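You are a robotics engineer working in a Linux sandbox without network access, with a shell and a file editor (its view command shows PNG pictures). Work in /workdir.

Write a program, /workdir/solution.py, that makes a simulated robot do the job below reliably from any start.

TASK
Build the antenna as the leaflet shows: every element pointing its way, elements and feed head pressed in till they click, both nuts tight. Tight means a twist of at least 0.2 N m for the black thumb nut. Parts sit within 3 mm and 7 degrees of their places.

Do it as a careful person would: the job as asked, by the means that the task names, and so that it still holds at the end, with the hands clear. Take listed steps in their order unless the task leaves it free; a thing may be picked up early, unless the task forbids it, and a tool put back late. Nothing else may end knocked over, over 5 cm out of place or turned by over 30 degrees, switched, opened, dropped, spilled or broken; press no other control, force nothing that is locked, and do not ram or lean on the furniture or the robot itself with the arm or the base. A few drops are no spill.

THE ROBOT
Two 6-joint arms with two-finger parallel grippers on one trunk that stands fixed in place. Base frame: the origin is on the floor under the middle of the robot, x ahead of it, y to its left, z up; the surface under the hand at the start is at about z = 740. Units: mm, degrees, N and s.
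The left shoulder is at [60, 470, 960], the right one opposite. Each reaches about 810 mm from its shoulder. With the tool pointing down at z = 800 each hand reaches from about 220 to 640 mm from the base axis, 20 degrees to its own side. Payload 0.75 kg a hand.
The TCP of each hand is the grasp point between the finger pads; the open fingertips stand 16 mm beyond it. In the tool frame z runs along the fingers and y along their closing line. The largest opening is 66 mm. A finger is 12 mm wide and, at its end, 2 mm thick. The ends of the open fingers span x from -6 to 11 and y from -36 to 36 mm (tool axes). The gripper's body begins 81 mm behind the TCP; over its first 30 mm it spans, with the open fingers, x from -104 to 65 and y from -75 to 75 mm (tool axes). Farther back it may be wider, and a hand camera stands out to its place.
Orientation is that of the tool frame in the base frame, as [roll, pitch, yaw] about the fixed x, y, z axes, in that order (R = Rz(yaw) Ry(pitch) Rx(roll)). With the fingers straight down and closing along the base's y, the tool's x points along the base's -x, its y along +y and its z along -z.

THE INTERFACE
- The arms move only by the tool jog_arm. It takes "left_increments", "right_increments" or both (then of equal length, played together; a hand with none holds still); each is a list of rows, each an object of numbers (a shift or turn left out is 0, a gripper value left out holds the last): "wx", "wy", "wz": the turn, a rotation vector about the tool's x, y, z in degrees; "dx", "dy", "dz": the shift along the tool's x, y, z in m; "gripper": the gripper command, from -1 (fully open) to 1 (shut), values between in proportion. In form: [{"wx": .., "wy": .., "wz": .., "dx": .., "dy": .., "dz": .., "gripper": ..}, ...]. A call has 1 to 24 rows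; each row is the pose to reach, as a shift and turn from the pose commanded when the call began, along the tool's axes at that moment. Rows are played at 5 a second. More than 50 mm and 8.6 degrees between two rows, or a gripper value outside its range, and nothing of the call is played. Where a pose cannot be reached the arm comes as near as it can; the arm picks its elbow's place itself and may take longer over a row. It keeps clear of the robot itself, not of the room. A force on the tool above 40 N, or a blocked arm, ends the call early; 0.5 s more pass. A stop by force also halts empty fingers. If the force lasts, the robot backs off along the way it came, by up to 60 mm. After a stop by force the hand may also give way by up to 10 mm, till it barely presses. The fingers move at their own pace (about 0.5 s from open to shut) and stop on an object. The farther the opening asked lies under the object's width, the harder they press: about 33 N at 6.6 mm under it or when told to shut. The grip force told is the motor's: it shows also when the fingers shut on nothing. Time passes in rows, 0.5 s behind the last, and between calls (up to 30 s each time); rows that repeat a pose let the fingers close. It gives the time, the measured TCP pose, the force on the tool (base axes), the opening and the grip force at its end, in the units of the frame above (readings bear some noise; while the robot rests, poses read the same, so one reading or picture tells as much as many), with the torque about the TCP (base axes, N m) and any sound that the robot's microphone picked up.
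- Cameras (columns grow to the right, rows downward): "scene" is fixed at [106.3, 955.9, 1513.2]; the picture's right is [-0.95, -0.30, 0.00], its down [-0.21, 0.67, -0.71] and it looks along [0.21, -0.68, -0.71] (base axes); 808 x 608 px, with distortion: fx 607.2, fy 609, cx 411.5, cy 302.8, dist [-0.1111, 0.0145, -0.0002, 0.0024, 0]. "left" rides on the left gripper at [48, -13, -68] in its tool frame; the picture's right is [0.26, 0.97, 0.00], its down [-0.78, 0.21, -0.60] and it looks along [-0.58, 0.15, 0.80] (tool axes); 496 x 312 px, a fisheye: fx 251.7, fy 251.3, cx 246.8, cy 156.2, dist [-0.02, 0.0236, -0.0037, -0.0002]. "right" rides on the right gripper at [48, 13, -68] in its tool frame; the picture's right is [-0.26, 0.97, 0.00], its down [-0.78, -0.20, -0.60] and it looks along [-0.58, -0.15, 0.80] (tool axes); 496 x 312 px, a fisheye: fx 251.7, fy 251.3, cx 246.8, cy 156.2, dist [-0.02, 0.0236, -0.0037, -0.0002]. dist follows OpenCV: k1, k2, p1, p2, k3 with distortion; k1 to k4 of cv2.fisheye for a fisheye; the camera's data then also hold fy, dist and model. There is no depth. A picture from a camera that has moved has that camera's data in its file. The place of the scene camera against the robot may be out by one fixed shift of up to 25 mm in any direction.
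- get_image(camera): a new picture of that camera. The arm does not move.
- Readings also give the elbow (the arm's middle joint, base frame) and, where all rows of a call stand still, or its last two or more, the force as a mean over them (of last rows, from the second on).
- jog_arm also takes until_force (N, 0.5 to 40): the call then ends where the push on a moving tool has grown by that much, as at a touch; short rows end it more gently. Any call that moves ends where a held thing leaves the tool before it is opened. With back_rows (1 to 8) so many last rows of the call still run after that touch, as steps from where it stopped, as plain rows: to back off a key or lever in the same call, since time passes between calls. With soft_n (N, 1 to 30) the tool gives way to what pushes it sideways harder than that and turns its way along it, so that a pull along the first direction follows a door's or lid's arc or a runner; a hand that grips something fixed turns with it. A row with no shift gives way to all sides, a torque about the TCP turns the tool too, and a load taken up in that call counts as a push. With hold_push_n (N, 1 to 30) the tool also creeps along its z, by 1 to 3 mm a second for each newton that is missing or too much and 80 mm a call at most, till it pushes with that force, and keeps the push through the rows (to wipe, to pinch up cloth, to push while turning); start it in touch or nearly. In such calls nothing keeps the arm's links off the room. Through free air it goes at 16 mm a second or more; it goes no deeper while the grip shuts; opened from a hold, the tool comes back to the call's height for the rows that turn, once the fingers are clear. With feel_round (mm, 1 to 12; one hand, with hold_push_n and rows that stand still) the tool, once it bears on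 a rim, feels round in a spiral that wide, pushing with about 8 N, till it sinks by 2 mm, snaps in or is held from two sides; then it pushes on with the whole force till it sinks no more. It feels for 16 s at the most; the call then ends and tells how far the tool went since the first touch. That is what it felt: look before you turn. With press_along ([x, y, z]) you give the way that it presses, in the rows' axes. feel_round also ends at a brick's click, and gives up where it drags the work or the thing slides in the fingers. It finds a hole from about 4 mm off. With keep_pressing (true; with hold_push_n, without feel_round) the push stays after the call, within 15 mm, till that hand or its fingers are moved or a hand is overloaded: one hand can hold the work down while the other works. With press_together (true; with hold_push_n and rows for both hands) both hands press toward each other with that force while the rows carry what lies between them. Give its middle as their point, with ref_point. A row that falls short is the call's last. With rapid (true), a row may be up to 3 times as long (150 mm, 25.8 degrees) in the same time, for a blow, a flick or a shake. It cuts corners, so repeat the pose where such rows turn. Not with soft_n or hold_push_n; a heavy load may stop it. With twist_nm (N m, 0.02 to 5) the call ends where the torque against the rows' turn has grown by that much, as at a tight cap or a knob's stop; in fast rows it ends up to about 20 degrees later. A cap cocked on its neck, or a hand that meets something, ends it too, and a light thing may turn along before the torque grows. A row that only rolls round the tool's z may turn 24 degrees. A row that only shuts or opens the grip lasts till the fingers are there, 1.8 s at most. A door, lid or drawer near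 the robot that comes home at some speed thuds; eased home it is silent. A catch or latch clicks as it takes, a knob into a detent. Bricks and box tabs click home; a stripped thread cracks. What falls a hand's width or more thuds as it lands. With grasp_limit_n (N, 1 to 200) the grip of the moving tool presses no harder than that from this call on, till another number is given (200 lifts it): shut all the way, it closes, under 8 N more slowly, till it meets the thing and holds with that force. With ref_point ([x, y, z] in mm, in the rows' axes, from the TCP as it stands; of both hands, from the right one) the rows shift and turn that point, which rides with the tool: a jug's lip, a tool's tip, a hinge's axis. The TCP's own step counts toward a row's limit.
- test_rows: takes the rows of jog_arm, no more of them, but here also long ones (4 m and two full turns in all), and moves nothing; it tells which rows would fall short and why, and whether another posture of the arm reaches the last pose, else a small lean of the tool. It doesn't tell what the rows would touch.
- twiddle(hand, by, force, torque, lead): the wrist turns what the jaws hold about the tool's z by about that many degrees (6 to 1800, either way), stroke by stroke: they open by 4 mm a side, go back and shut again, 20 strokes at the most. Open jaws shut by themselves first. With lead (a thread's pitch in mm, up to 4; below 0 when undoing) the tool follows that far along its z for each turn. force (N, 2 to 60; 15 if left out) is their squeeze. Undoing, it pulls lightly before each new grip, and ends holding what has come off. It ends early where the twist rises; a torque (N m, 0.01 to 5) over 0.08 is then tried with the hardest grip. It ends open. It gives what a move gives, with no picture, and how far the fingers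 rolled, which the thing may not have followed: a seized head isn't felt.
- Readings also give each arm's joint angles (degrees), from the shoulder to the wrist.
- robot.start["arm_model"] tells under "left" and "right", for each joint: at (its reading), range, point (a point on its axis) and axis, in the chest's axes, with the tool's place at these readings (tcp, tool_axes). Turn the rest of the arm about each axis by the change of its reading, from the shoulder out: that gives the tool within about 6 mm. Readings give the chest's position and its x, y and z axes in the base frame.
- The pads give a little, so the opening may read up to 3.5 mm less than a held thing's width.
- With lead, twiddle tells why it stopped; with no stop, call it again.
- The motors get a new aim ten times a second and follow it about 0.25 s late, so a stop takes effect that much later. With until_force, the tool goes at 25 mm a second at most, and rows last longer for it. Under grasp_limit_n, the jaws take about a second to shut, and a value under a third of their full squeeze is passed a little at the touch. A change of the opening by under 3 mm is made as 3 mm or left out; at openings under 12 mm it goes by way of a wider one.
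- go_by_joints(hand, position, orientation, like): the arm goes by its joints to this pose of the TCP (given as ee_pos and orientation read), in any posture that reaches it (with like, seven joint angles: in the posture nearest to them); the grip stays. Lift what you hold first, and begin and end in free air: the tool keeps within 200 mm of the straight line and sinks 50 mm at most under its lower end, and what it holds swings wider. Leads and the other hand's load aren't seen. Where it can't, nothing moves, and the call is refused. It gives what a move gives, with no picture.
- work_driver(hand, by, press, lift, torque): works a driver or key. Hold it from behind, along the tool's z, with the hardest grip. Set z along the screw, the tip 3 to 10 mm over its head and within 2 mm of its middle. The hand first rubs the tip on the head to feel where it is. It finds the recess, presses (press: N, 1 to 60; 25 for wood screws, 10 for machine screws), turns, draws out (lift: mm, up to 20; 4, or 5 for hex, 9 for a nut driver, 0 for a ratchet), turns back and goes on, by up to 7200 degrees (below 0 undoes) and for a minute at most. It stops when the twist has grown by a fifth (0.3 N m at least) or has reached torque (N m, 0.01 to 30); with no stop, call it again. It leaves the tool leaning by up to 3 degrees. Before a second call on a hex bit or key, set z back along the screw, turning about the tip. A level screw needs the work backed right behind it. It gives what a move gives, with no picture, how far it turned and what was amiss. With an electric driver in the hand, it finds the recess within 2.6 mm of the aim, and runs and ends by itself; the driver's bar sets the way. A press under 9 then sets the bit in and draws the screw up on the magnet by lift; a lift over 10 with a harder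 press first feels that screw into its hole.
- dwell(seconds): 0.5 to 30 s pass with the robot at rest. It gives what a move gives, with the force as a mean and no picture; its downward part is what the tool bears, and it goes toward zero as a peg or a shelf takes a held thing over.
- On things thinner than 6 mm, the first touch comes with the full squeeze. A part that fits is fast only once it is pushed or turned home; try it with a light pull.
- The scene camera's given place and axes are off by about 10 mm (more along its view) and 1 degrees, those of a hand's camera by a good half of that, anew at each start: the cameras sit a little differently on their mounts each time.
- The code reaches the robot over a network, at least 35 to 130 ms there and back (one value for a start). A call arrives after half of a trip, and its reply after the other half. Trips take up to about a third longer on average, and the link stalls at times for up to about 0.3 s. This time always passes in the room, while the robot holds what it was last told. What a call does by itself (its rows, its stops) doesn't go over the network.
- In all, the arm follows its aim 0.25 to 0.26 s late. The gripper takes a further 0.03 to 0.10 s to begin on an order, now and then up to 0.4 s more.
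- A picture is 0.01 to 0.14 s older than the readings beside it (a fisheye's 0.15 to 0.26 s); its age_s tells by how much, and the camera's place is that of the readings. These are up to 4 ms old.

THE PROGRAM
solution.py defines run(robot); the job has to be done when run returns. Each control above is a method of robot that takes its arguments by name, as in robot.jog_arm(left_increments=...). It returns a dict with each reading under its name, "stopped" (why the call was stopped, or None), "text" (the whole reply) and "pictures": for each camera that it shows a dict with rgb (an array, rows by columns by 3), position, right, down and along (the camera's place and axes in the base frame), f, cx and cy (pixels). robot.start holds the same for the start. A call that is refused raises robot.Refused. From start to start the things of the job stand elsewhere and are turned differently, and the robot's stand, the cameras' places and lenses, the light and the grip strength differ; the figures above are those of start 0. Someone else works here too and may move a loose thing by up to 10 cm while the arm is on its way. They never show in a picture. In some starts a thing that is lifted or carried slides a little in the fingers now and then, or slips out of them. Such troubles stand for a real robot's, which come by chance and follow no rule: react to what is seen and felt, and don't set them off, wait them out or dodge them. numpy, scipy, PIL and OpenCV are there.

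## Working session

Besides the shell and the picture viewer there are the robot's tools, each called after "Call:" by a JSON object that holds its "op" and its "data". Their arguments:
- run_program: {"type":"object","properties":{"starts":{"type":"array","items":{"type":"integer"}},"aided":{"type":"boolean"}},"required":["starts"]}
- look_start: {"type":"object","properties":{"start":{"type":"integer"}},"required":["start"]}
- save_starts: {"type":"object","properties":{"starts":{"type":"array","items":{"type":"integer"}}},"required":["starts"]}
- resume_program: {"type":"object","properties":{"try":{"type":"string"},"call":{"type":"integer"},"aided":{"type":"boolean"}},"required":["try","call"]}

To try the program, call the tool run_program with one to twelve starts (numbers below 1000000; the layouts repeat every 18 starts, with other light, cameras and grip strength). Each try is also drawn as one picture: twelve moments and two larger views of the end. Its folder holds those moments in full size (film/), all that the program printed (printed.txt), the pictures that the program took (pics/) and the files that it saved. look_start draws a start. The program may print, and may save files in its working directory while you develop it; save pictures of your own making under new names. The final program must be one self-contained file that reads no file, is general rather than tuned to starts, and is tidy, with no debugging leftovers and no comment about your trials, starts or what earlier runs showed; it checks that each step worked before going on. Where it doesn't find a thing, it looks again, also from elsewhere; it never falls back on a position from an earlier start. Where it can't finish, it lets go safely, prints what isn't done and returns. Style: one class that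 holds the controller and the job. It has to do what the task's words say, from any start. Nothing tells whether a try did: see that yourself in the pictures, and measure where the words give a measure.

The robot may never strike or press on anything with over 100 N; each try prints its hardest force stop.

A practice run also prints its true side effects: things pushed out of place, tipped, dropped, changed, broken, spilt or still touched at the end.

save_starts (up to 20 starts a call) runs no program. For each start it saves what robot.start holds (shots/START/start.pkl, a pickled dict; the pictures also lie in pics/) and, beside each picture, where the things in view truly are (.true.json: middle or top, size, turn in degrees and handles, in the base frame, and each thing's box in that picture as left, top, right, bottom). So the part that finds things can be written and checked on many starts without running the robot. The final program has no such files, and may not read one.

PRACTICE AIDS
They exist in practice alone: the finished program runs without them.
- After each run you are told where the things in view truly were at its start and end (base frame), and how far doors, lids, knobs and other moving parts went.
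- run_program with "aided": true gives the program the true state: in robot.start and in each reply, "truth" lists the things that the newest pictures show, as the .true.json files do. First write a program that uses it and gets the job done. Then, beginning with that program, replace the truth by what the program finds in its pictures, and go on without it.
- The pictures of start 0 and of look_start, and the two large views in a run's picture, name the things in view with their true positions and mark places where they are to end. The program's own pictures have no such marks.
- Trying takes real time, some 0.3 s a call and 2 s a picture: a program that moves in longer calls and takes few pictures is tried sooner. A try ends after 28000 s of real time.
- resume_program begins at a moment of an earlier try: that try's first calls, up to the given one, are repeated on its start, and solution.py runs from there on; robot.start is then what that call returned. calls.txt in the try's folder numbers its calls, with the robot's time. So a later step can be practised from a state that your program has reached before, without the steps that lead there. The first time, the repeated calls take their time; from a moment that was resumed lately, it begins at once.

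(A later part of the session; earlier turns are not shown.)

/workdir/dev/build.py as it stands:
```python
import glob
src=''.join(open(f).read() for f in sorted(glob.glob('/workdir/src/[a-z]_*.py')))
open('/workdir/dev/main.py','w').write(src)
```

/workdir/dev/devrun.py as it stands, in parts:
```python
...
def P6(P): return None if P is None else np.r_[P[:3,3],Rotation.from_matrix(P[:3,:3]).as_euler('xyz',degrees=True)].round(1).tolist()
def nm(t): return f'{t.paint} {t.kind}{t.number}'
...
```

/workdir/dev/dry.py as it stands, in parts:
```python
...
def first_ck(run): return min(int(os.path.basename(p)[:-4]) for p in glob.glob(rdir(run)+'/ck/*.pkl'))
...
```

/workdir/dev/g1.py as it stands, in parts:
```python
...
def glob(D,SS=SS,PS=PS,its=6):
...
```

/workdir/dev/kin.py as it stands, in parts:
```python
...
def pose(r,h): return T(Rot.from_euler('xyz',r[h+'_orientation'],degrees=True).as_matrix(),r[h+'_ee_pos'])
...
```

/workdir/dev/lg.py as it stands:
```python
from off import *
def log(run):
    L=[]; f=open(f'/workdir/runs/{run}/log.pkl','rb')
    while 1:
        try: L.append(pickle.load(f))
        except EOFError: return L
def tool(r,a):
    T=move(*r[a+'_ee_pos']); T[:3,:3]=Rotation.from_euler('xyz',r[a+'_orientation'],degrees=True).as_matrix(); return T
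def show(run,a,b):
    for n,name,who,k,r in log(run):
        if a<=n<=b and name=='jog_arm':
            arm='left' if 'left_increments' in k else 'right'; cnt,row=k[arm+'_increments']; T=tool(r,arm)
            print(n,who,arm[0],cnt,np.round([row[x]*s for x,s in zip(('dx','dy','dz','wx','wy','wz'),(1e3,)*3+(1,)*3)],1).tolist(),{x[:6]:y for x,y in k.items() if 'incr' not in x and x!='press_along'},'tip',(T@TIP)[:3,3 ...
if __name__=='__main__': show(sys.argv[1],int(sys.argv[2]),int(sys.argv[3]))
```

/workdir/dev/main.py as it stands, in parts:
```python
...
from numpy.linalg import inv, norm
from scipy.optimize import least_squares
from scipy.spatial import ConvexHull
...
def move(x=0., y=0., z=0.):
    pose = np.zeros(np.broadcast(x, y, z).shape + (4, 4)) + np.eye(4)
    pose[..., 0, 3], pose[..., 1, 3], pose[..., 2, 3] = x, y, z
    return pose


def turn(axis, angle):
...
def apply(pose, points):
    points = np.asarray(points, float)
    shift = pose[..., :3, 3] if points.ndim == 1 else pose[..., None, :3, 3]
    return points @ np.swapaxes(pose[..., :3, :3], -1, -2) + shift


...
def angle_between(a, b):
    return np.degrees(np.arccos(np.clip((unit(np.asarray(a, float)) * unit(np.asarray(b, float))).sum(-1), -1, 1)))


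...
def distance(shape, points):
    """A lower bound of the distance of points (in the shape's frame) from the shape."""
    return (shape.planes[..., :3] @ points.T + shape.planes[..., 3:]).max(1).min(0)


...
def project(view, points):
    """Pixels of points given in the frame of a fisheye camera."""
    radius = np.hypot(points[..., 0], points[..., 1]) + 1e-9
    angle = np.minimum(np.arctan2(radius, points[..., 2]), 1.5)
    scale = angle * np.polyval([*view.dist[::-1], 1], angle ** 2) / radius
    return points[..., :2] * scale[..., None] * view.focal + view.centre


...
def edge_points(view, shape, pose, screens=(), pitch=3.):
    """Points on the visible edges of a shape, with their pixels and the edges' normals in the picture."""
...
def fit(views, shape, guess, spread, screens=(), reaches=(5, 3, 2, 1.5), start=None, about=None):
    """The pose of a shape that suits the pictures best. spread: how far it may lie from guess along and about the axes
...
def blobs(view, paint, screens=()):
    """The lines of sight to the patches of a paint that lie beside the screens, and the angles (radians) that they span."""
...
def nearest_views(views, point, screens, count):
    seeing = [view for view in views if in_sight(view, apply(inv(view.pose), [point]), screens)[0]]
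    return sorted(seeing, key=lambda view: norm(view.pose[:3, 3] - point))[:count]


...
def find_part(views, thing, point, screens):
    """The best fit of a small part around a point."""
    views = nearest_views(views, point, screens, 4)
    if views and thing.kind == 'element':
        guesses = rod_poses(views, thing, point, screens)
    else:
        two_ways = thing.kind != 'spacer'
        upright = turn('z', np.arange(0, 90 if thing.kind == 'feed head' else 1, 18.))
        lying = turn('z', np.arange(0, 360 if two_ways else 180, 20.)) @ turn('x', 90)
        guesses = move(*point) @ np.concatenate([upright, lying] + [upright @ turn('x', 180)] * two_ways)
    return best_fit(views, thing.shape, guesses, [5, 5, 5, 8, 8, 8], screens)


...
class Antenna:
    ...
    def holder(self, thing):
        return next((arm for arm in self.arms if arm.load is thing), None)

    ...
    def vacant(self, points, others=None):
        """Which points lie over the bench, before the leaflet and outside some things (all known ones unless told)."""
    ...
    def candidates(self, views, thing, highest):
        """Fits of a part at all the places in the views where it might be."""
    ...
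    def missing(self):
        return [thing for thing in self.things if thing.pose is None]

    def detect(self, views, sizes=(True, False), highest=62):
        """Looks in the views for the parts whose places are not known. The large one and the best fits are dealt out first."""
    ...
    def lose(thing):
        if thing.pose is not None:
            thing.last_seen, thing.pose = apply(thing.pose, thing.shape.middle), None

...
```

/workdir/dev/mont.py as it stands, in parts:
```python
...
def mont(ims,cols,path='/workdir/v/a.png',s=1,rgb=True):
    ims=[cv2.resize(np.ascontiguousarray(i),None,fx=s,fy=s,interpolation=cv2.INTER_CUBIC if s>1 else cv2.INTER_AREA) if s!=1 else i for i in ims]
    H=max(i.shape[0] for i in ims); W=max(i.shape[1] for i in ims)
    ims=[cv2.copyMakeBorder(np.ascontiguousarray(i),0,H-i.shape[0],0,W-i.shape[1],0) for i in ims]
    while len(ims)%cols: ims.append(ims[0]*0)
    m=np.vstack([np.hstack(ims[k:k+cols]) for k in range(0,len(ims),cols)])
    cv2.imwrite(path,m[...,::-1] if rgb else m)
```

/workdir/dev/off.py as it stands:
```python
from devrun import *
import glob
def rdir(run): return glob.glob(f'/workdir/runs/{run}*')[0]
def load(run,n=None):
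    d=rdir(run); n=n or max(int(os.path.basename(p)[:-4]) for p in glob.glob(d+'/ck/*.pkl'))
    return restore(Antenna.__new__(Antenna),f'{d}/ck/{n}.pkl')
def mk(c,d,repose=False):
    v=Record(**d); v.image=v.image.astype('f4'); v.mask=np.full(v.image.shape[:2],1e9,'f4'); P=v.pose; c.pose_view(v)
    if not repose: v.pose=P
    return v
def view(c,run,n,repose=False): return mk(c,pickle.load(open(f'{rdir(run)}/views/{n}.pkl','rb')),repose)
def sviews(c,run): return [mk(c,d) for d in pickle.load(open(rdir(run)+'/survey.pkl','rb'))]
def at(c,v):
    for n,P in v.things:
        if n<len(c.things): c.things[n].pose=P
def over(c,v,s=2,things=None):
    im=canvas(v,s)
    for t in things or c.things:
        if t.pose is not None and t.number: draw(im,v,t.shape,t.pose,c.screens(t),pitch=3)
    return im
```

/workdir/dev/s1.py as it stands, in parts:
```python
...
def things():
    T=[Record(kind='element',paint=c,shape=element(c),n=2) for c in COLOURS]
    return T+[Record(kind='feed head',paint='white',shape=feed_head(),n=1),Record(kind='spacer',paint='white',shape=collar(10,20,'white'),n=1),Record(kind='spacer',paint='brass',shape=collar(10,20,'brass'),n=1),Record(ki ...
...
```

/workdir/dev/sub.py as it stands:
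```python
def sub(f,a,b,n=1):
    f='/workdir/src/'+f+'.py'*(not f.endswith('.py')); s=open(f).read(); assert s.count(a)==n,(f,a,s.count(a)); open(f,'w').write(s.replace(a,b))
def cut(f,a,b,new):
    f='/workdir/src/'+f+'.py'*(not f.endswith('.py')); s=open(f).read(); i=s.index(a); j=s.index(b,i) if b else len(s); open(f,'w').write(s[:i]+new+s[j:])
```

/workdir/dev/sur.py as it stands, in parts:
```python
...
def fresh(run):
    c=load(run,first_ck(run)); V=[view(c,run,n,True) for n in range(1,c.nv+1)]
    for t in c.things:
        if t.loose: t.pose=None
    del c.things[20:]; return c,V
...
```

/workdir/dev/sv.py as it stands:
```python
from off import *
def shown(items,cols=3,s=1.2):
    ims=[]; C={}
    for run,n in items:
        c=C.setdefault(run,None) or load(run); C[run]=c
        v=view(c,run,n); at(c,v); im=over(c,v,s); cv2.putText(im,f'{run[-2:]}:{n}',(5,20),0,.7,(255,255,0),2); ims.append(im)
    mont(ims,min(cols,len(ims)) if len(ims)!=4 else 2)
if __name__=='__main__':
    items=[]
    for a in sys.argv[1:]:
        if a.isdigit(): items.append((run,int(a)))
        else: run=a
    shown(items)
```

View /workdir/v/a.png

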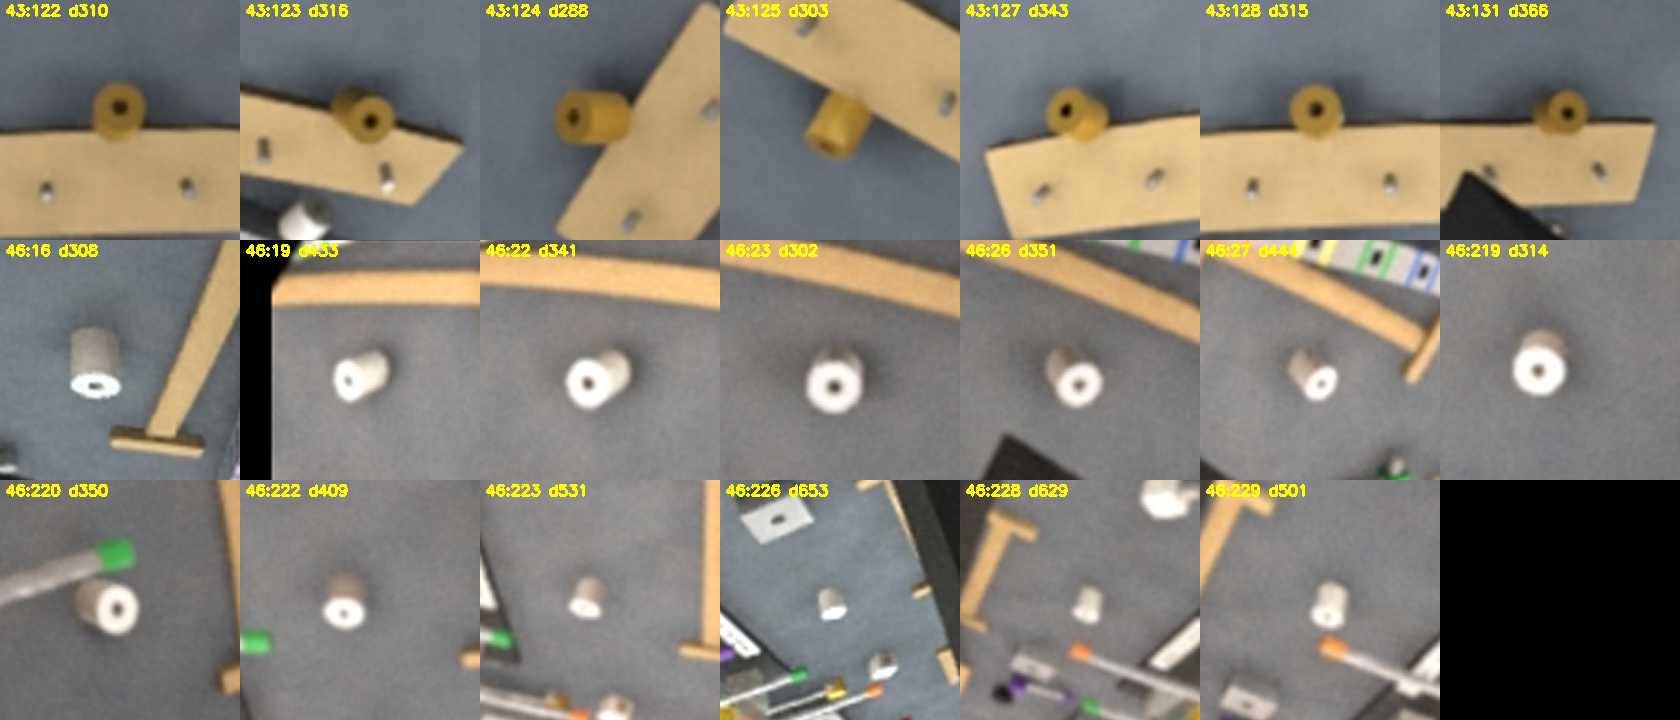

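```bash
cd /workdir/dev; export OMP_NUM_THREADS=1 OPENBLAS_NUM_THREADS=1; cat > sp2.py <<'E'
from off import *
def dbg(run,ns,lose=(),highest=140):
    c=load(run); V=[view(c,run,n,True) for n in ns]; at(c,V[-1])
    for k in lose: c.things[k].pose=None
    print(run,'missing',[nm(t) for t in c.missing()],{k:P6(c.things[k].pose) for k in (14,15,19)})
    for t in c.missing():
        for r in c.candidates(V,t,highest): print('  ',nm(t),P6(r.pose),'%.2f/%d'%(r.score,r.count),'vacant',c.vacant(apply(r.pose,(7,0,0))))
    return c,V
if __name__=='__main__':
    dbg('035_start43',range(122,126)); dbg('035_start43',range(122,140))
    dbg('035_start46',range(194,198)); dbg('035_start46',range(194,213),[19]); dbg('035_start46',range(1,31),[15,19],62)
E
python3 sp2.py; grep -n "feed\|white" ../runs/035_start46/printed.txt | head; grep -n "feed" ../runs/035_start46/notes.txt | head -5 | cut -c1-200
```

```text
035_start43 missing ['brass spacer14'] {14: None, 15: [324.0, 412.0, 758.3, 0.0, -0.0, -0.7], 19: [292.5, 65.9, 750.5, 90.0, 0.0, -121.8]}
   brass spacer14 [313.4, 409.7, 760.0, 82.0, 0.2, 40.9] 0.35/79 vacant False
035_start43 missing ['brass spacer14'] {14: None, 15: [324.0, 412.0, 758.3, 0.0, -0.0, -0.7], 19: [292.5, 65.9, 750.5, 90.0, 0.0, -121.8]}
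   brass spacer14 [309.8, 409.2, 762.6, 7.2, -16.8, -1.1] 0.43/128 vacant False
   brass spacer14 [314.4, 416.2, 763.4, 89.2, 0.2, 142.0] 0.30/128 vacant True
035_start46 missing ['white spacer15', 'white feed head19'] {14: [507.7, 513.8, 820.0, 0.0, 0.0, 0.1], 15: None, 19: None}
   white spacer15 [480.7, 375.0, 747.6, 91.2, 0.2, 19.5] 0.34/30 vacant False
   white spacer15 [385.7, 197.4, 765.4, 88.6, -0.4, -0.9] 0.29/82 vacant True
   white feed head19 [482.4, 379.7, 753.8, 91.5, -0.6, 162.0] 0.41/43 vacant True
   white feed head19 [391.5, 199.9, 766.5, 87.4, 0.3, 96.0] 0.28/72 vacant True
035_start46 missing ['white spacer15', 'white feed head19'] {14: [507.7, 513.8, 820.0, 0.0, 0.0, 0.1], 15: None, 19: None}
   white spacer15 [480.9, 379.8, 747.1, 95.2, -0.4, 167.6] 0.35/63 vacant False
   white spacer15 [389.9, 201.9, 766.5, -1.4, 4.7, -0.0] 0.21/83 vacant True
   white feed head19 [482.1, 381.6, 752.0, 88.1, 1.5, -176.9] 0.49/70 vacant True
   white feed head19 [390.1, 200.9, 765.4, 89.3, 1.8, 102.3] 0.24/101 vacant True
035_start46 missing ['red element2', 'red element3', 'orange element4', 'orange element5', 'yellow element6', 'yellow element7', 'green element8', 'green element9', 'blue element10', 'blue element11', 'purple element12', 'purple element13', 'brass spacer14', 'white spacer15', 'many upper boom16', 'black nut17', 'black nut18', 'white feed head19'] {14: None, 15: None, 19: None}
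   red element2 [551.4, 821.4, 750.0, -93.4, 1.6, -170.5] 0.85/328 vacant True
   red element2 [571.3, 85.7, 749.9, -91.3, 1.5, 90.3] 0.87/313 vacant True
   red element3 [551.4, 821.4, 750.0, -93.4, 1.6, -170.5] 0.85/328 vacant True
   red element3 [571.3, 85.7, 749.9, -91.3, 1.5, 90.3] 0.87/313 vacant True
   orange element4 [677.6, 309.5, 750.2, -91.7, 2.4, 173.5] 0.88/346 vacant True
   orange element4 [684.1, 699.4, 750.4, -91.1, 2.9, 78.4] 0.86/168 vacant True
   orange element5 [677.6, 309.5, 750.2, -91.7, 2.4, 173.5] 0.88/346 vacant True
   orange element5 [684.1, 699.4, 750.4, -91.1, 2.9, 78.4] 0.86/168 vacant True
   yellow element6 [446.8, 558.3, 751.6, -88.8, 3.4, 7.4] 0.75/221 vacant True
   yellow element6 [568.3, 6.2, 751.4, -90.5, 2.6, 4.8] 0.67/193 vacant True
   yellow element6 [325.4, 616.7, 755.0, -2.0, 1.3, 56.3] 0.19/266 vacant True
   yellow element7 [446.8, 558.3, 751.6, -88.8, 3.4, 7.4] 0.75/221 vacant True
   yellow element7 [568.3, 6.2, 751.4, -90.5, 2.6, 4.8] 0.67/193 vacant True
   yellow element7 [325.4, 616.7, 755.0, -2.0, 1.3, 56.3] 0.19/266 vacant True
   green element8 [398.1, 467.1, 750.6, -90.9, 3.6, -53.4] 0.79/255 vacant True
   green element8 [445.5, -104.5, 750.1, -88.1, 2.0, -143.0] 0.70/211 vacant True
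   green element8 [379.9, -156.9, 745.2, 92.1, -4.5, 39.9] 0.49/209 vacant True
   green element8 [448.4, 399.7, 744.7, -178.9, -3.4, 126.6] 0.49/258 vacant True
   green element9 [398.1, 467.1, 750.6, -90.9, 3.6, -53.4] 0.79/255 vacant True
   green element9 [445.5, -104.5, 750.1, -88.1, 2.0, -143.0] 0.70/211 vacant True
   green element9 [379.9, -156.9, 745.2, 92.1, -4.5, 39.9] 0.49/209 vacant True
   green element9 [448.4, 399.7, 744.7, -178.9, -3.4, 126.6] 0.49/258 vacant True
   blue element10 [648.4, 593.6, 749.8, -92.9, 4.3, -156.4] 0.83/253 vacant True
   blue element10 [332.3, -98.1, 750.1, -91.2, 3.5, -169.7] 0.68/202 vacant True
   blue element11 [648.4, 593.6, 749.8, -92.9, 4.3, -156.4] 0.83/253 vacant True
   blue element11 [332.3, -98.1, 750.1, -91.2, 3.5, -169.7] 0.68/202 vacant True
   purple element12 [607.9, 483.7, 750.2, -90.3, 5.8, -35.4] 0.77/223 vacant True
   purple element12 [387.9, 122.8, 751.0, -91.1, 5.4, 3.7] 0.74/271 vacant True
   purple element13 [607.9, 483.7, 750.2, -90.3, 5.8, -35.4] 0.77/223 vacant True
   purple element13 [387.9, 122.8, 751.0, -91.1, 5.4, 3.7] 0.74/271 vacant True
   brass spacer14 [382.0, 693.1, 750.5, 1.4, -2.4, 0.0] 0.86/147 vacant True
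   brass spacer14 [446.7, 558.4, 749.8, 1.9, 1.0, -0.3] 0.44/135 vacant True
   brass spacer14 [570.2, 5.6, 749.4, -2.0, -2.5, -0.2] 0.43/114 vacant True
   white spacer15 [279.6, 291.2, 766.5, 87.4, -0.2, 100.4] 0.52/118 vacant True
   white spacer15 [254.0, 449.9, 755.3, 87.9, 0.3, 100.5] 0.62/127 vacant True
   white spacer15 [296.6, 192.5, 764.6, 80.3, -1.8, 101.0] 0.53/128 vacant True
   white spacer15 [473.1, 314.8, 763.9, 94.2, -0.4, 1.9] 0.24/161 vacant True
   white spacer15 [287.6, 240.8, 768.9, 84.0, -0.8, 10.1] 0.44/154 vacant True
   white spacer15 [304.9, 138.2, 771.1, 78.1, -1.7, 100.8] 0.55/135 vacant True
   white spacer15 [272.4, 333.2, 765.2, 88.5, 0.4, 99.4] 0.56/131 vacant True
   white spacer15 [259.1, 415.3, 761.5, 88.0, 0.4, 97.7] 0.63/129 vacant True
   white spacer15 [483.4, 382.3, 754.0, 94.0, 0.4, 4.2] 0.31/109 vacant True
   white spacer15 [237.0, 250.0, 748.7, 91.9, -0.1, 86.1] 0.32/112 vacant True
   white spacer15 [395.4, 555.3, 746.9, 93.0, -0.1, 83.5] 0.37/121 vacant True
   white spacer15 [351.2, 331.8, 749.6, 2.1, 0.4, 0.6] 0.83/148 vacant True
   white spacer15 [627.3, 807.5, 804.5, 94.7, 0.3, -1.5] 0.18/113 vacant True
   white spacer15 [391.1, 204.7, 762.7, 89.7, 0.2, 123.6] 0.19/109 vacant True
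   many upper boom16 [307.6, 122.2, 770.4, 1.7, 0.3, -170.6] 0.69/1447 vacant True
   black nut17 [453.7, 317.4, 748.1, 1.1, 0.1, 0.2] 0.79/136 vacant True
   black nut17 [501.5, 596.6, 748.7, 87.6, -0.0, 138.6] 0.30/105 vacant False
   black nut17 [450.6, -0.1, 765.5, -176.8, 5.6, 0.4] 0.30/152 vacant True
   black nut17 [455.6, 621.4, 756.9, 99.8, -0.5, -95.7] 0.28/120 vacant True
   black nut17 [275.2, 11.3, 751.5, 89.8, -0.0, -84.3] 0.63/80 vacant True
   black nut18 [453.7, 317.4, 748.1, 1.1, 0.1, 0.2] 0.79/136 vacant True
   black nut18 [501.5, 596.6, 748.7, 87.6, -0.0, 138.6] 0.30/105 vacant False
   black nut18 [450.6, -0.1, 765.5, -176.8, 5.6, 0.4] 0.30/152 vacant True
   black nut18 [455.6, 621.4, 756.9, 99.8, -0.5, -95.7] 0.28/120 vacant True
   black nut18 [275.2, 11.3, 751.5, 89.8, -0.0, -84.3] 0.63/80 vacant True
   white feed head19 [280.9, 291.3, 763.2, 94.0, 1.7, -1.8] 0.45/121 vacant True
   white feed head19 [255.3, 453.8, 753.0, 90.0, -1.0, -157.8] 0.51/103 vacant True
   white feed head19 [297.6, 189.3, 767.1, 179.9, -6.3, 7.9] 0.36/123 vacant True
   white feed head19 [469.2, 314.1, 767.6, -174.7, 0.1, 54.5] 0.29/156 vacant True
   white feed head19 [289.5, 241.2, 766.5, 98.5, -4.8, -4.5] 0.42/155 vacant True
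   white feed head19 [306.1, 137.8, 771.2, -175.7, -1.7, 10.8] 0.41/128 vacant True
   white feed head19 [273.4, 330.6, 764.1, 93.2, 4.8, -171.1] 0.60/126 vacant True
   white feed head19 [259.4, 414.0, 762.2, 98.2, 0.6, -170.5] 0.56/114 vacant True
   white feed head19 [488.0, 384.5, 749.0, 177.8, -0.8, 14.7] 0.33/98 vacant False
   white feed head19 [243.4, 252.0, 750.0, 177.9, 1.0, 11.9] 0.28/103 vacant True
   white feed head19 [397.8, 560.9, 746.6, 96.5, 4.9, 136.4] 0.27/105 vacant True
   white feed head19 [349.2, 335.8, 747.2, 93.6, 1.9, 93.5] 0.43/128 vacant True
   white feed head19 [626.7, 809.0, 800.2, 93.5, -0.6, 163.2] 0.21/104 vacant True
   white feed head19 [390.1, 203.0, 764.7, 90.1, 1.3, 156.6] 0.18/98 vacant True
1:[507.7, 513.8, 810.0, 0.0, 0.0, 0.1] [15, 7] ['rack', 'rack', 'holder', 'tray', 'tray', 'rest'] missing ['white feed head19']
18:  search white feed head19 ...
19:  search white feed head19 [390.5, 541.7, 751.2, -180.0, -0.0, 51.3]
204:!! Not done: white spacer, many upper boom, black nut, black nut, red element, orange element, yellow element, green element, blue element, purple element, white feed head
```

```bash
cd /workdir/dev; export OMP_NUM_THREADS=1 OPENBLAS_NUM_THREADS=1; cat > sp3.py <<'E'
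from sp2 import *
c,V=dbg('035_start46',range(219,223),[15,19])
pt=np.array([388,362,750.])
for t in c.things:
    if t.pose is not None:
        d=distance(t.shape,apply(inv(t.pose),pt[None]))[0]
        if d<25: print(nm(t),round(d,1),P6(t.pose))
for v in V:
    for p in ('white','bright white'):
        R,S=blobs(v,p); a=angle_between(R,pt-v.pose[:3,3]); i=a.argmin() if len(a) else None
        print(p,len(R),None if i is None else (a[i].round(1),(S[i]*norm(pt-v.pose[:3,3])).round(1)))
c=load('035_start43',min(int(os.path.basename(p)[:-4]) for p in glob.glob(rdir('035_start43')+'/ck/*.pkl')))
print([P6(c.things[k].pose) for k in (14,15)])
E
python3 sp3.py; python3 sv.py 035_start43 120 121 123 035_start46 192 193 194
```

```text
035_start46 missing ['white spacer15', 'white feed head19'] {14: [507.7, 513.8, 820.0, 0.0, 0.0, 0.1], 15: None, 19: None}
   white spacer15 [388.5, 203.8, 766.8, 89.6, -0.2, 86.1] 0.30/69 vacant True
   white feed head19 [387.6, 199.9, 764.4, -179.8, 4.3, 13.8] 0.34/46 vacant True
white 14 (np.float64(22.2), np.float64(15.5))
bright white 0 None
white 11 (np.float64(15.1), np.float64(14.5))
bright white 0 None
white 28 (np.float64(18.9), np.float64(11.6))
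bright white 2 (np.float64(26.3), np.float64(11.0))
white 14 (np.float64(12.8), np.float64(10.3))
bright white 0 None
[[227.8, 413.0, 750.2, 0.0, 0.0, -0.1], [324.0, 412.0, 758.3, 0.0, -0.0, -0.7]]
```

View /workdir/v/a.png

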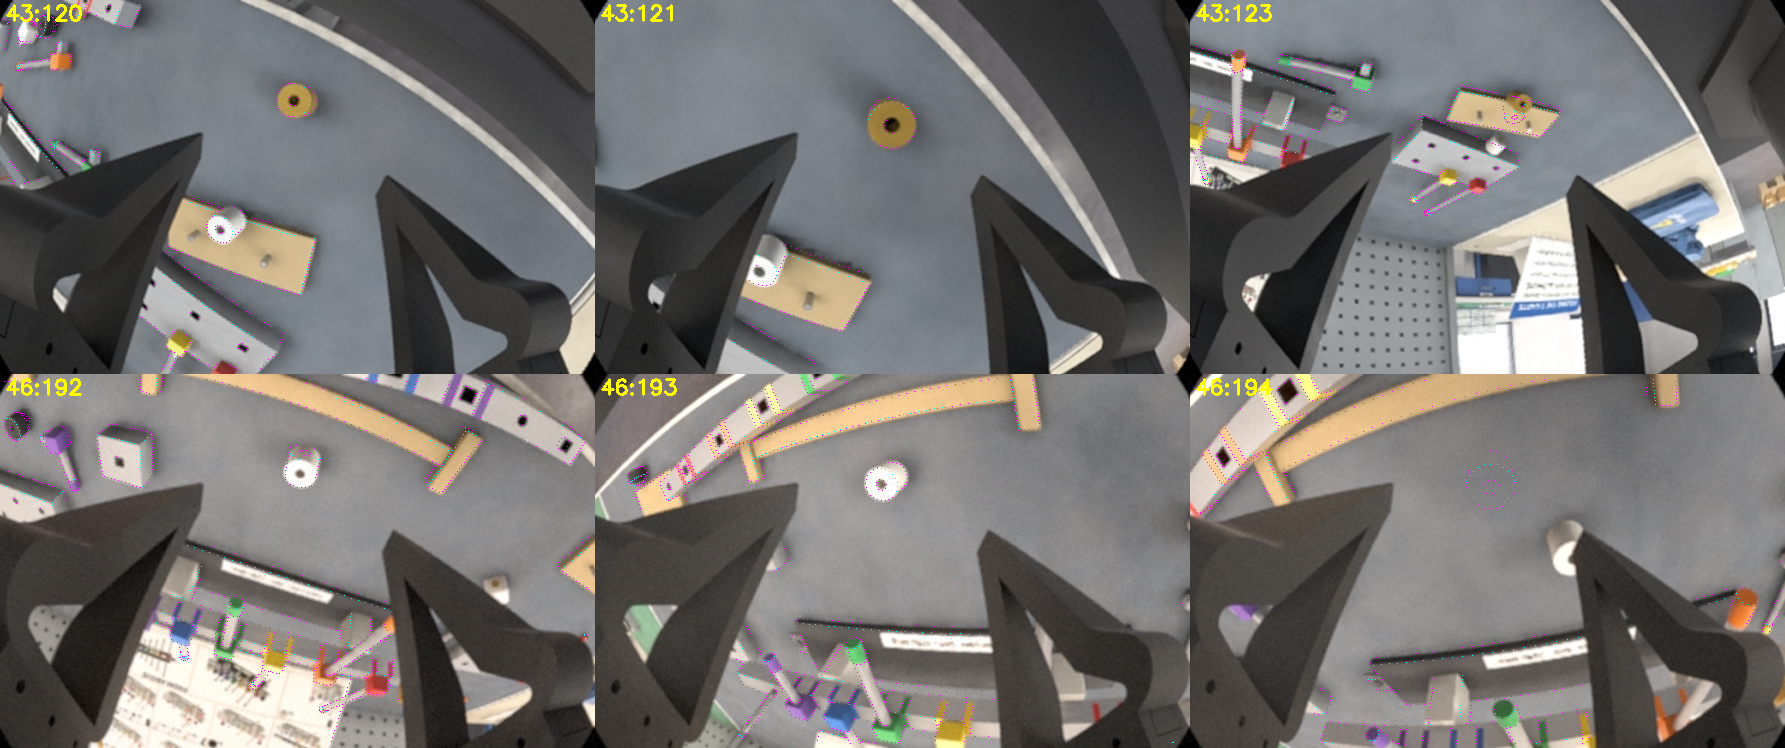

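```bash
cd /workdir/dev; export OMP_NUM_THREADS=1 OPENBLAS_NUM_THREADS=1; python3 lg.py 035_start43 759 765 | cut -c1-190; grep -n "def blobs" -A11 ../src/f_find.py; grep -n "def search" -A24 ../src/i_look.py
```

```text
759 follow l 4 [1.0, -1.4, 20.7, -0.0, -0.0, -0.1] {} tip [234.1, 418.3, 763.5] J [-7.4, 9.2, 147.3, -12.3, 36.1, -22.7] F [2, 0, 3] 28.8 
760 follow l 5 [1.3, 0.7, 19.1, 0.2, 0.2, 0.1] {} tip [228.5, 417.0, 744.7] J [-7.8, 13.4, 148.5, -14.6, 30.7, -20.2] F [2, 0, 4] 28.8 
761 set_fingers l 3 [0.0, 0.0, 0.0, 0.0, 0.0, 0.0] {} tip [227.0, 417.0, 744.2] J [-7.6, 13.5, 148.7, -15.0, 30.6, -19.8] F [3, -1, 2] 18.2 
762 follow l 7 [4.7, -3.0, -47.3, 0.7, -1.8, -0.1] {} tip [226.5, 418.1, 785.5] J [-7.5, 3.0, 148.2, -11.2, 41.4, -24.1] F [0, -2, -6] 18.2 
763 follow l 21 [-99.1, -244.7, -121.2, -23.3, 0.9, 85.6] {} tip [331.6, 384.8, 861.7] J [-14.0, 7.1, 119.8, -4.7, 66.1, -10.4] F [3, 0, 0] 0.0 STOP
764 follow l 7 [69.6, -17.0, -87.3, -3.0, -16.3, 1.2] {} tip [289.5, 372.1, 959.2] J [-25.0, -18.7, 125.9, 2.8, 71.2, -23.3] F [6, -2, 1] 66.0 
52:def blobs(view, paint, screens=()):
53-    """The lines of sight to the patches of a paint that lie beside the screens, and the angles (radians) that they span."""
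54-    area = (painted(view, paint, view.image) & (view.mask > 1e3)).astype(np.uint8)
55-    rows, columns = np.nonzero(area)
56-    area[rows, columns] = in_sight(view, rays(view, np.c_[columns, rows]) * 900, screens)
57-    if paint not in HUES:
58-        area = cv2.morphologyEx(area, cv2.MORPH_OPEN, cv2.getStructuringElement(cv2.MORPH_ELLIPSE, (7, 7)))
59-    _, _, stats, middles = cv2.connectedComponentsWithStats(area)
60-    keep = stats[1:, 4] > 4
61-    return rays(view, middles[1:][keep]) @ view.pose[:3, :3].T, np.sqrt(stats[1:, 4][keep]) / view.focal[0]
62-
63-
241:    def search(self, thing, views=()):
242-        """Looks for a part: in the views at hand, round the place where it was, and then all over the bench."""
243-        def more_views():
244-            for yaw, pitch, roll in ((0, 0, 0), (20, -20, 20), (-60, 10, -20), (170, 15, 10)) * (thing.last_seen is not None):
245-                like = turn('y', pitch) @ turn('x', roll) @ turn('z', yaw) @ DOWN
246-                yield self.look_at(self.arms, np.r_[thing.last_seen[:2], TABLE + 20], 300, like)
247-            for yaw in (0, 70, -70):
248-                yield list(self.stations(yaw + 30 * thing.vain_searches))
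249-                for other in self.things:
250-                    if other.loose and other.paint == thing.paint and not self.holder(other):
251-                        self.lose(other)
252-        if thing.vain_searches < 2:
253-            views = list(views)
254-            for fresh in more_views():
255-                views += fresh
256-                if len(views) > 1:
257-                    self.detect(views, highest=140)
258-                if thing.pose is not None:
259-                    return
260-        thing.vain_searches += 1
261-        raise RuntimeError(f'the {thing.paint} {thing.kind} is not to be found')
262-
263-    def confirm(self, thing, views):
264-        """Refines the pose of a part on the bench. Tells whether it lies as was thought; if not, it is sought."""
265-        before = thing.pose
```

```bash
cd /workdir/dev; export OMP_NUM_THREADS=1 OPENBLAS_NUM_THREADS=1; cat > ed.py <<'E'
from sub import *
sub('f_find','''        area = cv2.morphologyEx(area, cv2.MORPH_OPEN, cv2.getStructuringElement(cv2.MORPH_ELLIPSE, (7, 7)))''',
'''        area = cv2.morphologyEx(binary_fill_holes(area).astype(np.uint8), cv2.MORPH_OPEN,
                                cv2.getStructuringElement(cv2.MORPH_ELLIPSE, (7, 7)))''')
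sub('a_geo','from scipy.optimize','from scipy.ndimage import binary_fill_holes\nfrom scipy.optimize')
sub('f_find','''        guesses = move(*point) @ np.concatenate([upright, lying] + [upright @ turn('x', 180)] * two_ways)''',
'''        ends = np.concatenate([upright, turn('z', np.arange(0, 360, 60.)) @ turn('x', 28)])
        guesses = move(*point) @ np.concatenate([ends, lying] + [ends @ turn('x', 180)] * two_ways)''')
sub('i_look','''                if len(views) > 1:
                    self.detect(views, highest=140)''','''                if len(views) > 1:
                    self.revise(views)
                    self.detect(views, highest=140)''')
sub('i_look','''    def search(self, thing, views=()):''','''    def revise(self, views):
        """Forgets the places of those loose parts that the views speak against."""
        for thing in self.things:
            if thing.loose and thing.pose is not None and not self.holder(thing):
                screens = self.screens(thing)
                near = nearest_views(views, apply(thing.pose, thing.shape.middle), screens, 3)
                result = fit(near, thing.shape, thing.pose, [2] * 6, screens, (4, 2, 1.5))
                if result.count > 40 and result.score < .3:
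                    self.lose(thing)

    def search(self, thing, views=()):''')
E
python3 ed.py && python3 build.py; ls *.py | tr '\n' ' '; ls ../shots | tr '\n' ' '; cat sv2.py 2>/dev/null | head -30; python3 - <<'E'
import json,glob
f=sorted(glob.glob('/workdir/shots/10/**/*scene.true.json',recursive=True))[0]; d=json.load(open(f)); print(type(d), str(d)[:900])
E
```

```text
bf.py build.py c1.py c2.py collect.py dbg.py devrun.py dry.py dry2.py e1.py e2.py e3.py ed.py exa.py exb.py f1.py f2.py f3.py fh.py g1.py j1.py j2.py j3.py k1.py k2.py k3.py kdry.py kid.py kin.py ld.py ld2.py lg.py main.py mont.py n1.py off.py ortho.py oth.py p1.py plat.py presses.py q1.py r1.py r2.py redo.py rig.py s1.py s2.py s3.py s49.py sp.py sp2.py sp3.py sub.py sur.py sv.py t1.py t2.py t3.py t4.py t5.py t6.py t7.py tl.py vis0.py vv.py w1.py why.py x.py zm.py 0 1 10 11 12 13 14 15 16 17 2 3 4 5 6 7 8 9 <class 'dict'> {'time_s': 0.0, 'things': [{'name': 'upper boom', 'centre': [271.0, 294.0, 756.0], 'size': [380.0, 20.0, 20.0], 'yaw': 99.0, 'tilt': 2, 'foot_top_z': [740.0, 772.0], 'box': [486, 273, 567, 408]}, {'name': 'red antenna element', 'centre': [475.0, 816.0, 747.0], 'size': [18.0, 159.0, 29.0], 'yaw': -171.0, 'tilt': 90, 'foot_top_z': [736.0, 759.0], 'box': [177, 432, 275, 487]}, {'name': 'red antenna element', 'centre': [570.0, 157.0, 747.0], 'size': [18.0, 159.0, 29.0], 'yaw': 90.0, 'tilt': 90, 'foot_top_z': [736.0, 759.0], 'box': [447, 234, 460, 244]}, {'name': 'orange antenna element', 'centre': [695.0, 755.0, 747.0], 'size': [18.0, 134.0, 29.0], 'yaw': 79.0, 'tilt': 90, 'foot_top_z': [736.0, 759.0], 'box': [125, 354, 205, 402]}, {'name': 'orange antenna element', 'centre': [613.0, 322.0, 747.0], 'size': [18.0, 134.0, 29.0], 'yaw': 173.0, 'tilt': 90, 'foot_top_z': [736.0, 759.0],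 'box': [3
```

```bash
cd /workdir/dev; cat redo.py sur.py | head -70; python3 - <<'E'
import json,glob
for k in range(18):
    f=sorted(glob.glob(f'/workdir/shots/{k}/**/*scene.true.json',recursive=True))[0]; d=json.load(open(f))
    print(k,[(t['name'][:9],[int(x) for x in t['centre']],t.get('tilt')) for t in d['things'] if any(w in t['name'] for w in ('feed head','spacer','nut')) and 'holder' not in t['name'] and 'tray' not in t['name']])
E
```

```text
from sur import *
for run in sys.argv[1:]:
    c,V=fresh(run); old=load(run,first_ck(run)); t0=time.time(); c.find_fixtures(V[:30]); c.detect(V[:30]); m=[nm(t) for t in c.missing()]
    if m: c.detect(V)
    out=[]
    for t in c.things[2:20]:
        if t.pose is None: out.append(nm(t)+' missing'); continue
        d=[[x.min() for x in gap(o.pose@t.same,t.pose)] for o in old.things[2:20] if o.pose is not None and (o.kind,o.paint)==(t.kind,t.paint)]; d=min(d,default=(99,99))
        if d[0]>2.5 or d[1]>12: out.append((nm(t),P6(t.pose),np.round(d).tolist()))
    print(run,'%.0fs'%(time.time()-t0),m,[t.kind[:2]+str((t.pose[:2,3]-c.boom.pose[:2,3]).round().astype(int).tolist()) for t in c.things[23:]],out,flush=True)
    os.makedirs('/workdir/cache/sv',exist_ok=True); pickle.dump([(t.kind,t.paint,t.pose) for t in c.things],open(f'/workdir/cache/sv/{run}.pkl','wb'))
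from ortho import *
def fresh(run):
    c=load(run,first_ck(run)); V=[view(c,run,n,True) for n in range(1,c.nv+1)]
    for t in c.things:
        if t.loose: t.pose=None
    del c.things[20:]; return c,V
if __name__=='__main__':
    c,V=fresh(sys.argv[1]); V=V[:30]; c.find_fixtures(V)
    print([(t.kind,P6(t.pose)[:2]) for t in c.things[23:]])
    for k in map(int,sys.argv[2:]):
        t=c.things[k]
        for r in c.candidates(V,t,62): print(nm(t),P6(r.pose),'%.2f/%d'%(r.score,r.count),c.vacant(apply(r.pose,(7,0,0))))
0 [('brass spa', [258, 646, 750], 0), ('white spa', [352, 327, 750], 0), ('black thu', [260, -161, 756], 0)]
1 [('brass spa', [590, 421, 750], 0), ('white spa', [570, 342, 750], 0), ('black thu', [440, 87, 748], 0)]
2 [('brass spa', [384, 513, 750], 0), ('white spa', [283, 338, 750], 0), ('black thu', [576, -236, 748], 0)]
3 [('brass spa', [327, 229, 750], 0), ('white spa', [643, 504, 750], 0), ('black thu', [227, 32, 748], 0)]
4 [('brass spa', [200, 458, 750], 90), ('white spa', [351, 219, 750], 0), ('black thu', [296, -23, 748], 0)]
5 [('brass spa', [377, 536, 750], 0), ('white spa', [291, 247, 750], 0), ('black thu', [202, -134, 748], 0)]
6 [('brass spa', [324, 381, 750], 0), ('white spa', [306, 446, 750], 0), ('black thu', [423, -97, 748], 0)]
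7 [('brass spa', [230, 415, 750], 0), ('white spa', [327, 414, 758], 0), ('black thu', [370, 68, 748], 0)]
8 [('brass spa', [344, 342, 750], 0), ('white spa', [446, 75, 750], 0), ('black thu', [638, -72, 748], 0)]
9 [('brass spa', [314, 572, 750], 0), ('white spa', [361, 332, 750], 0), ('black thu', [258, -48, 756], 0)]
10 [('brass spa', [375, 693, 750], 0), ('white spa', [344, 332, 750], 0), ('black thu', [446, 317, 748], 0)]
11 [('brass spa', [403, 295, 750], 0), ('white spa', [512, 583, 750], 0), ('black thu', [551, -331, 748], 0)]
12 [('brass spa', [288, 713, 750], 0), ('white spa', [211, 415, 750], 0), ('black thu', [656, -87, 748], 0)]
13 [('brass spa', [400, 630, 750], 0), ('white spa', [244, 356, 750], 0), ('black thu', [339, 96, 749], 7)]
14 [('brass spa', [349, 303, 750], 0), ('white spa', [296, 409, 750], 0), ('black thu', [588, -116, 748], 0)]
15 [('brass spa', [527, 177, 750], 0), ('white spa', [335, 107, 750], 0), ('black thu', [328, 158, 748], 0)]
16 [('brass spa', [556, 473, 750], 0), ('white spa', [324, 403, 758], 0), ('black thu', [624, 170, 748], 0)]
17 [('brass spa', [634, 524, 750], 0), ('white spa', [301, 555, 750], 0), ('black thu', [454, 311, 749], 6)]
```

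```bash
cd /workdir/dev; export OMP_NUM_THREADS=1 OPENBLAS_NUM_THREADS=1; cat > redo2.py <<'E'
from sur import *
for run in sys.argv[1:]:
    c,V=fresh(run); old=load(run,first_ck(run)); t0=time.time(); c.things+=old.things[20:]; c.detect(V[:30]); m=[nm(t) for t in c.missing()]
    if m: c.detect(V)
    out=[]
    for t in c.things[2:20]:
        if t.pose is None: out.append(nm(t)+' missing'); continue
        d=[[x.min() for x in gap(o.pose@t.same,t.pose)] for o in old.things[2:20] if o.pose is not None and (o.kind,o.paint)==(t.kind,t.paint)]; d=min(d,default=(99,99))
        if d[0]>2.5 or d[1]>12: out.append((nm(t),np.round(d).tolist()))
    f=c.things[19]; k=int(run.split('start')[1]); s=None
    if f.pose is not None:
        near=nearest_views(V,f.pose[:3,3],[],5); r=fit(near,f.shape,f.pose,[1]*6,c.screens(f),(2,1.5)); s=(f.pose[:3,3].round().tolist(),f.pose[:3,2].round(1).tolist(),'%.2f/%d'%(r.score,r.count))
    print('%2d'%(k%18),k,'%.0fs'%(time.time()-t0),m,out,s,flush=True)
E
R=$(cd ../runs; ls -d 03[1-5]_*/ck | cut -d/ -f1 | awk -F start '!s[$2]++'); A=$(echo "$R" | sed -n 'p;n'); B=$(echo "$R" | sed -n 'n;p'); (timeout 570 python3 redo2.py $A > /tmp/ra.txt 2>&1 &  timeout 570 python3 redo2.py $B > /tmp/rb.txt 2>&1; wait); cat /tmp/ra.txt /tmp/rb.txt | sort -n
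```

```text
 0 18 24s [] [] ([358.0, 149.0, 751.0], [-0.9, -0.4, 0.0], '0.69/192')
 1 19 20s [] [] ([523.0, 254.0, 751.0], [0.0, -1.0, 0.0], '0.62/161')
 2 20 26s [] [] ([360.0, 334.0, 751.0], [-0.2, -1.0, 0.0], '0.66/182')
 2 38 22s [] [] ([360.0, 334.0, 751.0], [-0.2, -1.0, 0.0], '0.70/183')
 3 21 30s [] [] ([420.0, 311.0, 774.0], [-0.0, 0.0, 1.0], '0.85/191')
 4 22 25s [] [] ([294.0, -291.0, 752.0], [-1.0, 0.2, 0.0], '0.66/120')
 4 4 20s ['brass spacer14'] [('yellow element7', [432.0, 103.0]), 'brass spacer14 missing'] ([294.0, -292.0, 752.0], [-1.0, 0.2, 0.0], '0.63/109')
 5 23 26s ['black nut18'] [] ([524.0, 201.0, 751.0], [-0.1, -1.0, 0.0], '0.66/153')
 6 42 24s [] [] ([538.0, 282.0, 751.0], [0.9, -0.4, -0.0], '0.82/140')
 7 43 21s [] [] ([292.0, 66.0, 751.0], [-0.8, 0.5, -0.0], '0.67/178')
 9 45 21s [] [('white feed head19', [0.0, 179.0])] ([568.0, 391.0, 751.0], [1.0, 0.1, -0.0], '0.70/138')
 9 9 27s [] [('white feed head19', [1.0, 179.0])] ([568.0, 392.0, 751.0], [1.0, 0.1, -0.0], '0.67/151')
10 10 23s [] [('white spacer15', [2.0, 90.0])] ([390.0, 542.0, 752.0], [-0.6, -0.8, 0.0], '0.67/185')
10 46 27s ['white feed head19'] ['white feed head19 missing'] None
11 11 27s [] [] ([455.0, -107.0, 751.0], [0.8, 0.7, 0.0], '0.69/138')
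11 47 25s [] [] ([455.0, -107.0, 751.0], [0.8, 0.6, 0.0], '0.71/128')
12 12 25s ['green element9'] [] ([352.0, -196.0, 750.0], [-0.3, -1.0, -0.0], '0.52/136')
12 48 22s [] [('white feed head19', [1.0, 74.0])] ([353.0, -196.0, 751.0], [-0.3, -1.0, -0.0], '0.52/82')
13 13 28s [] [] ([445.0, 156.0, 751.0], [0.1, -1.0, -0.0], '0.56/198')
14 14 21s [] [] ([549.0, 285.0, 751.0], [0.3, -1.0, 0.0], '0.69/161')
14 50 21s [] [] ([550.0, 286.0, 751.0], [0.3, -1.0, 0.0], '0.67/149')
15 15 28s ['white feed head19'] [] ([217.0, -122.0, 752.0], [0.3, 1.0, -0.0], '0.56/99')
15 51 20s [] [('white feed head19', [1.0, 95.0])] ([219.0, -120.0, 751.0], [0.3, 1.0, -0.0], '0.56/78')
16 16 20s [] [] ([391.0, 351.0, 751.0], [-0.2, 1.0, 0.0], '0.70/162')
16 52 24s [] [] ([391.0, 351.0, 751.0], [-0.1, 1.0, 0.0], '0.73/173')
17 17 22s [] [] ([348.0, -85.0, 752.0], [-0.9, -0.4, 0.0], '0.57/126')
17 53 23s [] [] ([348.0, -87.0, 751.0], [-0.9, -0.4, 0.0], '0.57/128')
```

```bash
cd /workdir/dev; export OMP_NUM_THREADS=1 OPENBLAS_NUM_THREADS=1; cat > sp4.py <<'E'
from sur import *
def near_crops(c,V,pt,tag,shape=None,P=None,R=36,S=3,n=4):
    out=[]
    for v in nearest_views(V,np.array(pt,float),[],n):
        a=apply(inv(v.pose),pt); cx,cy=project(v,a); M=np.array([[S,0,-(cx-R)*S],[0,S,-(cy-R)*S]]); im=cv2.warpAffine(v.image,M,(2*R*S,2*R*S),flags=cv2.INTER_CUBIC).clip(0,255).astype('u1')
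        if shape is not None:
            for p in edge_points(v,shape,P).pixels: cv2.circle(im,tuple((M@np.r_[p,1]).astype(int).tolist()),1,(255,0,255),-1)
        cv2.putText(im,f'{tag}:{v.n} d%.0f'%norm(a),(5,15),0,.5,(255,255,0),2); out.append(im)
    return out
if __name__=='__main__':
    ims=[]
    for run,pt,ks in (('035_start46',[390,542,752],[19]),('035_start45',[568,391,751],[19]),(glob.glob('/workdir/runs/03[1-5]_start4')[0].split('/')[-1],[200,458,750],[14,7])):
        c,V=fresh(run); old=load(run,first_ck(run)); c.things+=old.things[20:]; c.things[16].pose=old.things[16].pose
        print(run,[P6(old.things[k].pose) for k in (6,7,14,19)])
        for k in ks:
            R=c.candidates(V[:30],c.things[k],62)
            for r in R: print('  ',nm(c.things[k]),P6(r.pose),'%.2f/%d'%(r.score,r.count))
        r=find_part(V[:30],c.things[ks[0]],np.array(pt,float),c.screens()); print('  at',P6(r.pose),'%.2f/%d'%(r.score,r.count))
        ims+=near_crops(c,V[:30],pt,run[-2:],c.things[ks[0]].shape,r.pose,n=6)
    mont(ims,6)
E
python3 sp4.py
```

```text
035_start46 [[447.3, 559.0, 751.0, -90.0, 3.1, 7.1], [570.2, 7.3, 749.4, -90.0, 2.2, 3.9], [381.9, 693.0, 750.5, 0.0, -0.0, 0.2], None]
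   white feed head19 [483.2, 334.2, 750.5, 180.0, -2.3, 1.9] 0.35/116
   white feed head19 [351.4, 341.5, 753.4, 92.1, -3.3, 176.7] 0.38/139
   white feed head19 [486.6, 322.7, 750.3, -151.3, 0.6, 2.3] 0.31/113
   white feed head19 [243.4, 252.1, 750.8, 178.6, 0.8, 13.9] 0.23/98
   white feed head19 [398.1, 557.6, 749.5, -155.3, 0.9, 59.2] 0.28/107
   white feed head19 [583.5, 5.8, 746.7, 176.4, 2.0, 12.8] 0.36/120
   white feed head19 [488.6, 379.8, 745.7, 89.0, 2.4, 2.0] 0.39/77
   white feed head19 [386.1, 544.7, 746.0, 0.0, 0.0, 0.0] 0.00/0
   white feed head19 [351.8, 343.8, 747.9, -152.9, 0.2, -4.0] 0.37/131
   white feed head19 [390.1, 203.0, 764.7, 90.1, 1.3, 156.6] 0.18/98
  at [390.4, 541.7, 751.6, 88.5, 1.1, -37.3] 0.66/133
035_start45 [[414.4, 491.0, 749.7, -90.0, 2.7, -153.3], [559.9, -149.1, 750.1, -90.0, 2.7, 86.0], [319.5, 572.9, 749.8, 0.0, 0.0, 0.2], [567.3, 390.9, 750.6, 90.0, -0.0, -86.6]]
   white feed head19 [567.4, 390.9, 750.8, 96.6, -0.7, 95.1] 0.73/112
   white feed head19 [430.2, 324.7, 750.4, -152.5, -0.9, -58.4] 0.40/89
   white feed head19 [430.3, 258.8, 751.3, -179.1, -2.0, -0.2] 0.39/125
   white feed head19 [363.6, 334.4, 755.7, 177.2, 6.1, 11.5] 0.41/127
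   white feed head19 [423.3, 265.9, 748.9, -157.7, 0.8, 177.6] 0.49/128
   white feed head19 [452.3, 860.3, 771.6, -176.6, -4.6, -0.9] 0.22/100
   white feed head19 [335.7, 155.4, 764.6, 90.7, -0.0, 178.9] 0.25/109
  at [567.3, 390.9, 750.5, 88.0, -0.3, -86.8] 0.68/146
032_start4 [[543.9, 250.6, 750.9, -90.0, 4.0, 49.0], [190.1, 458.1, 748.9, -90.0, 1.8, 150.9], [459.0, -172.6, 772.2, 83.8, -0.0, 92.9], [294.4, -291.9, 751.4, 90.0, -0.0, -100.7]]
   brass spacer14 [545.6, 251.0, 746.9, 80.4, -0.3, 138.3] 0.58/138
   brass spacer14 [190.5, 459.4, 749.5, 87.0, 1.0, 88.4] 0.85/125
   brass spacer14 [459.2, -172.2, 770.5, 84.5, -0.0, 95.1] 0.57/97
   yellow element7 [544.0, 250.5, 750.7, -86.8, 3.7, 49.1] 0.86/263
   yellow element7 [458.4, -172.4, 773.3, 0.8, 4.0, 0.2] 0.82/267
  at [190.7, 456.9, 746.6, 91.6, 0.2, 1.3] 0.42/111
```

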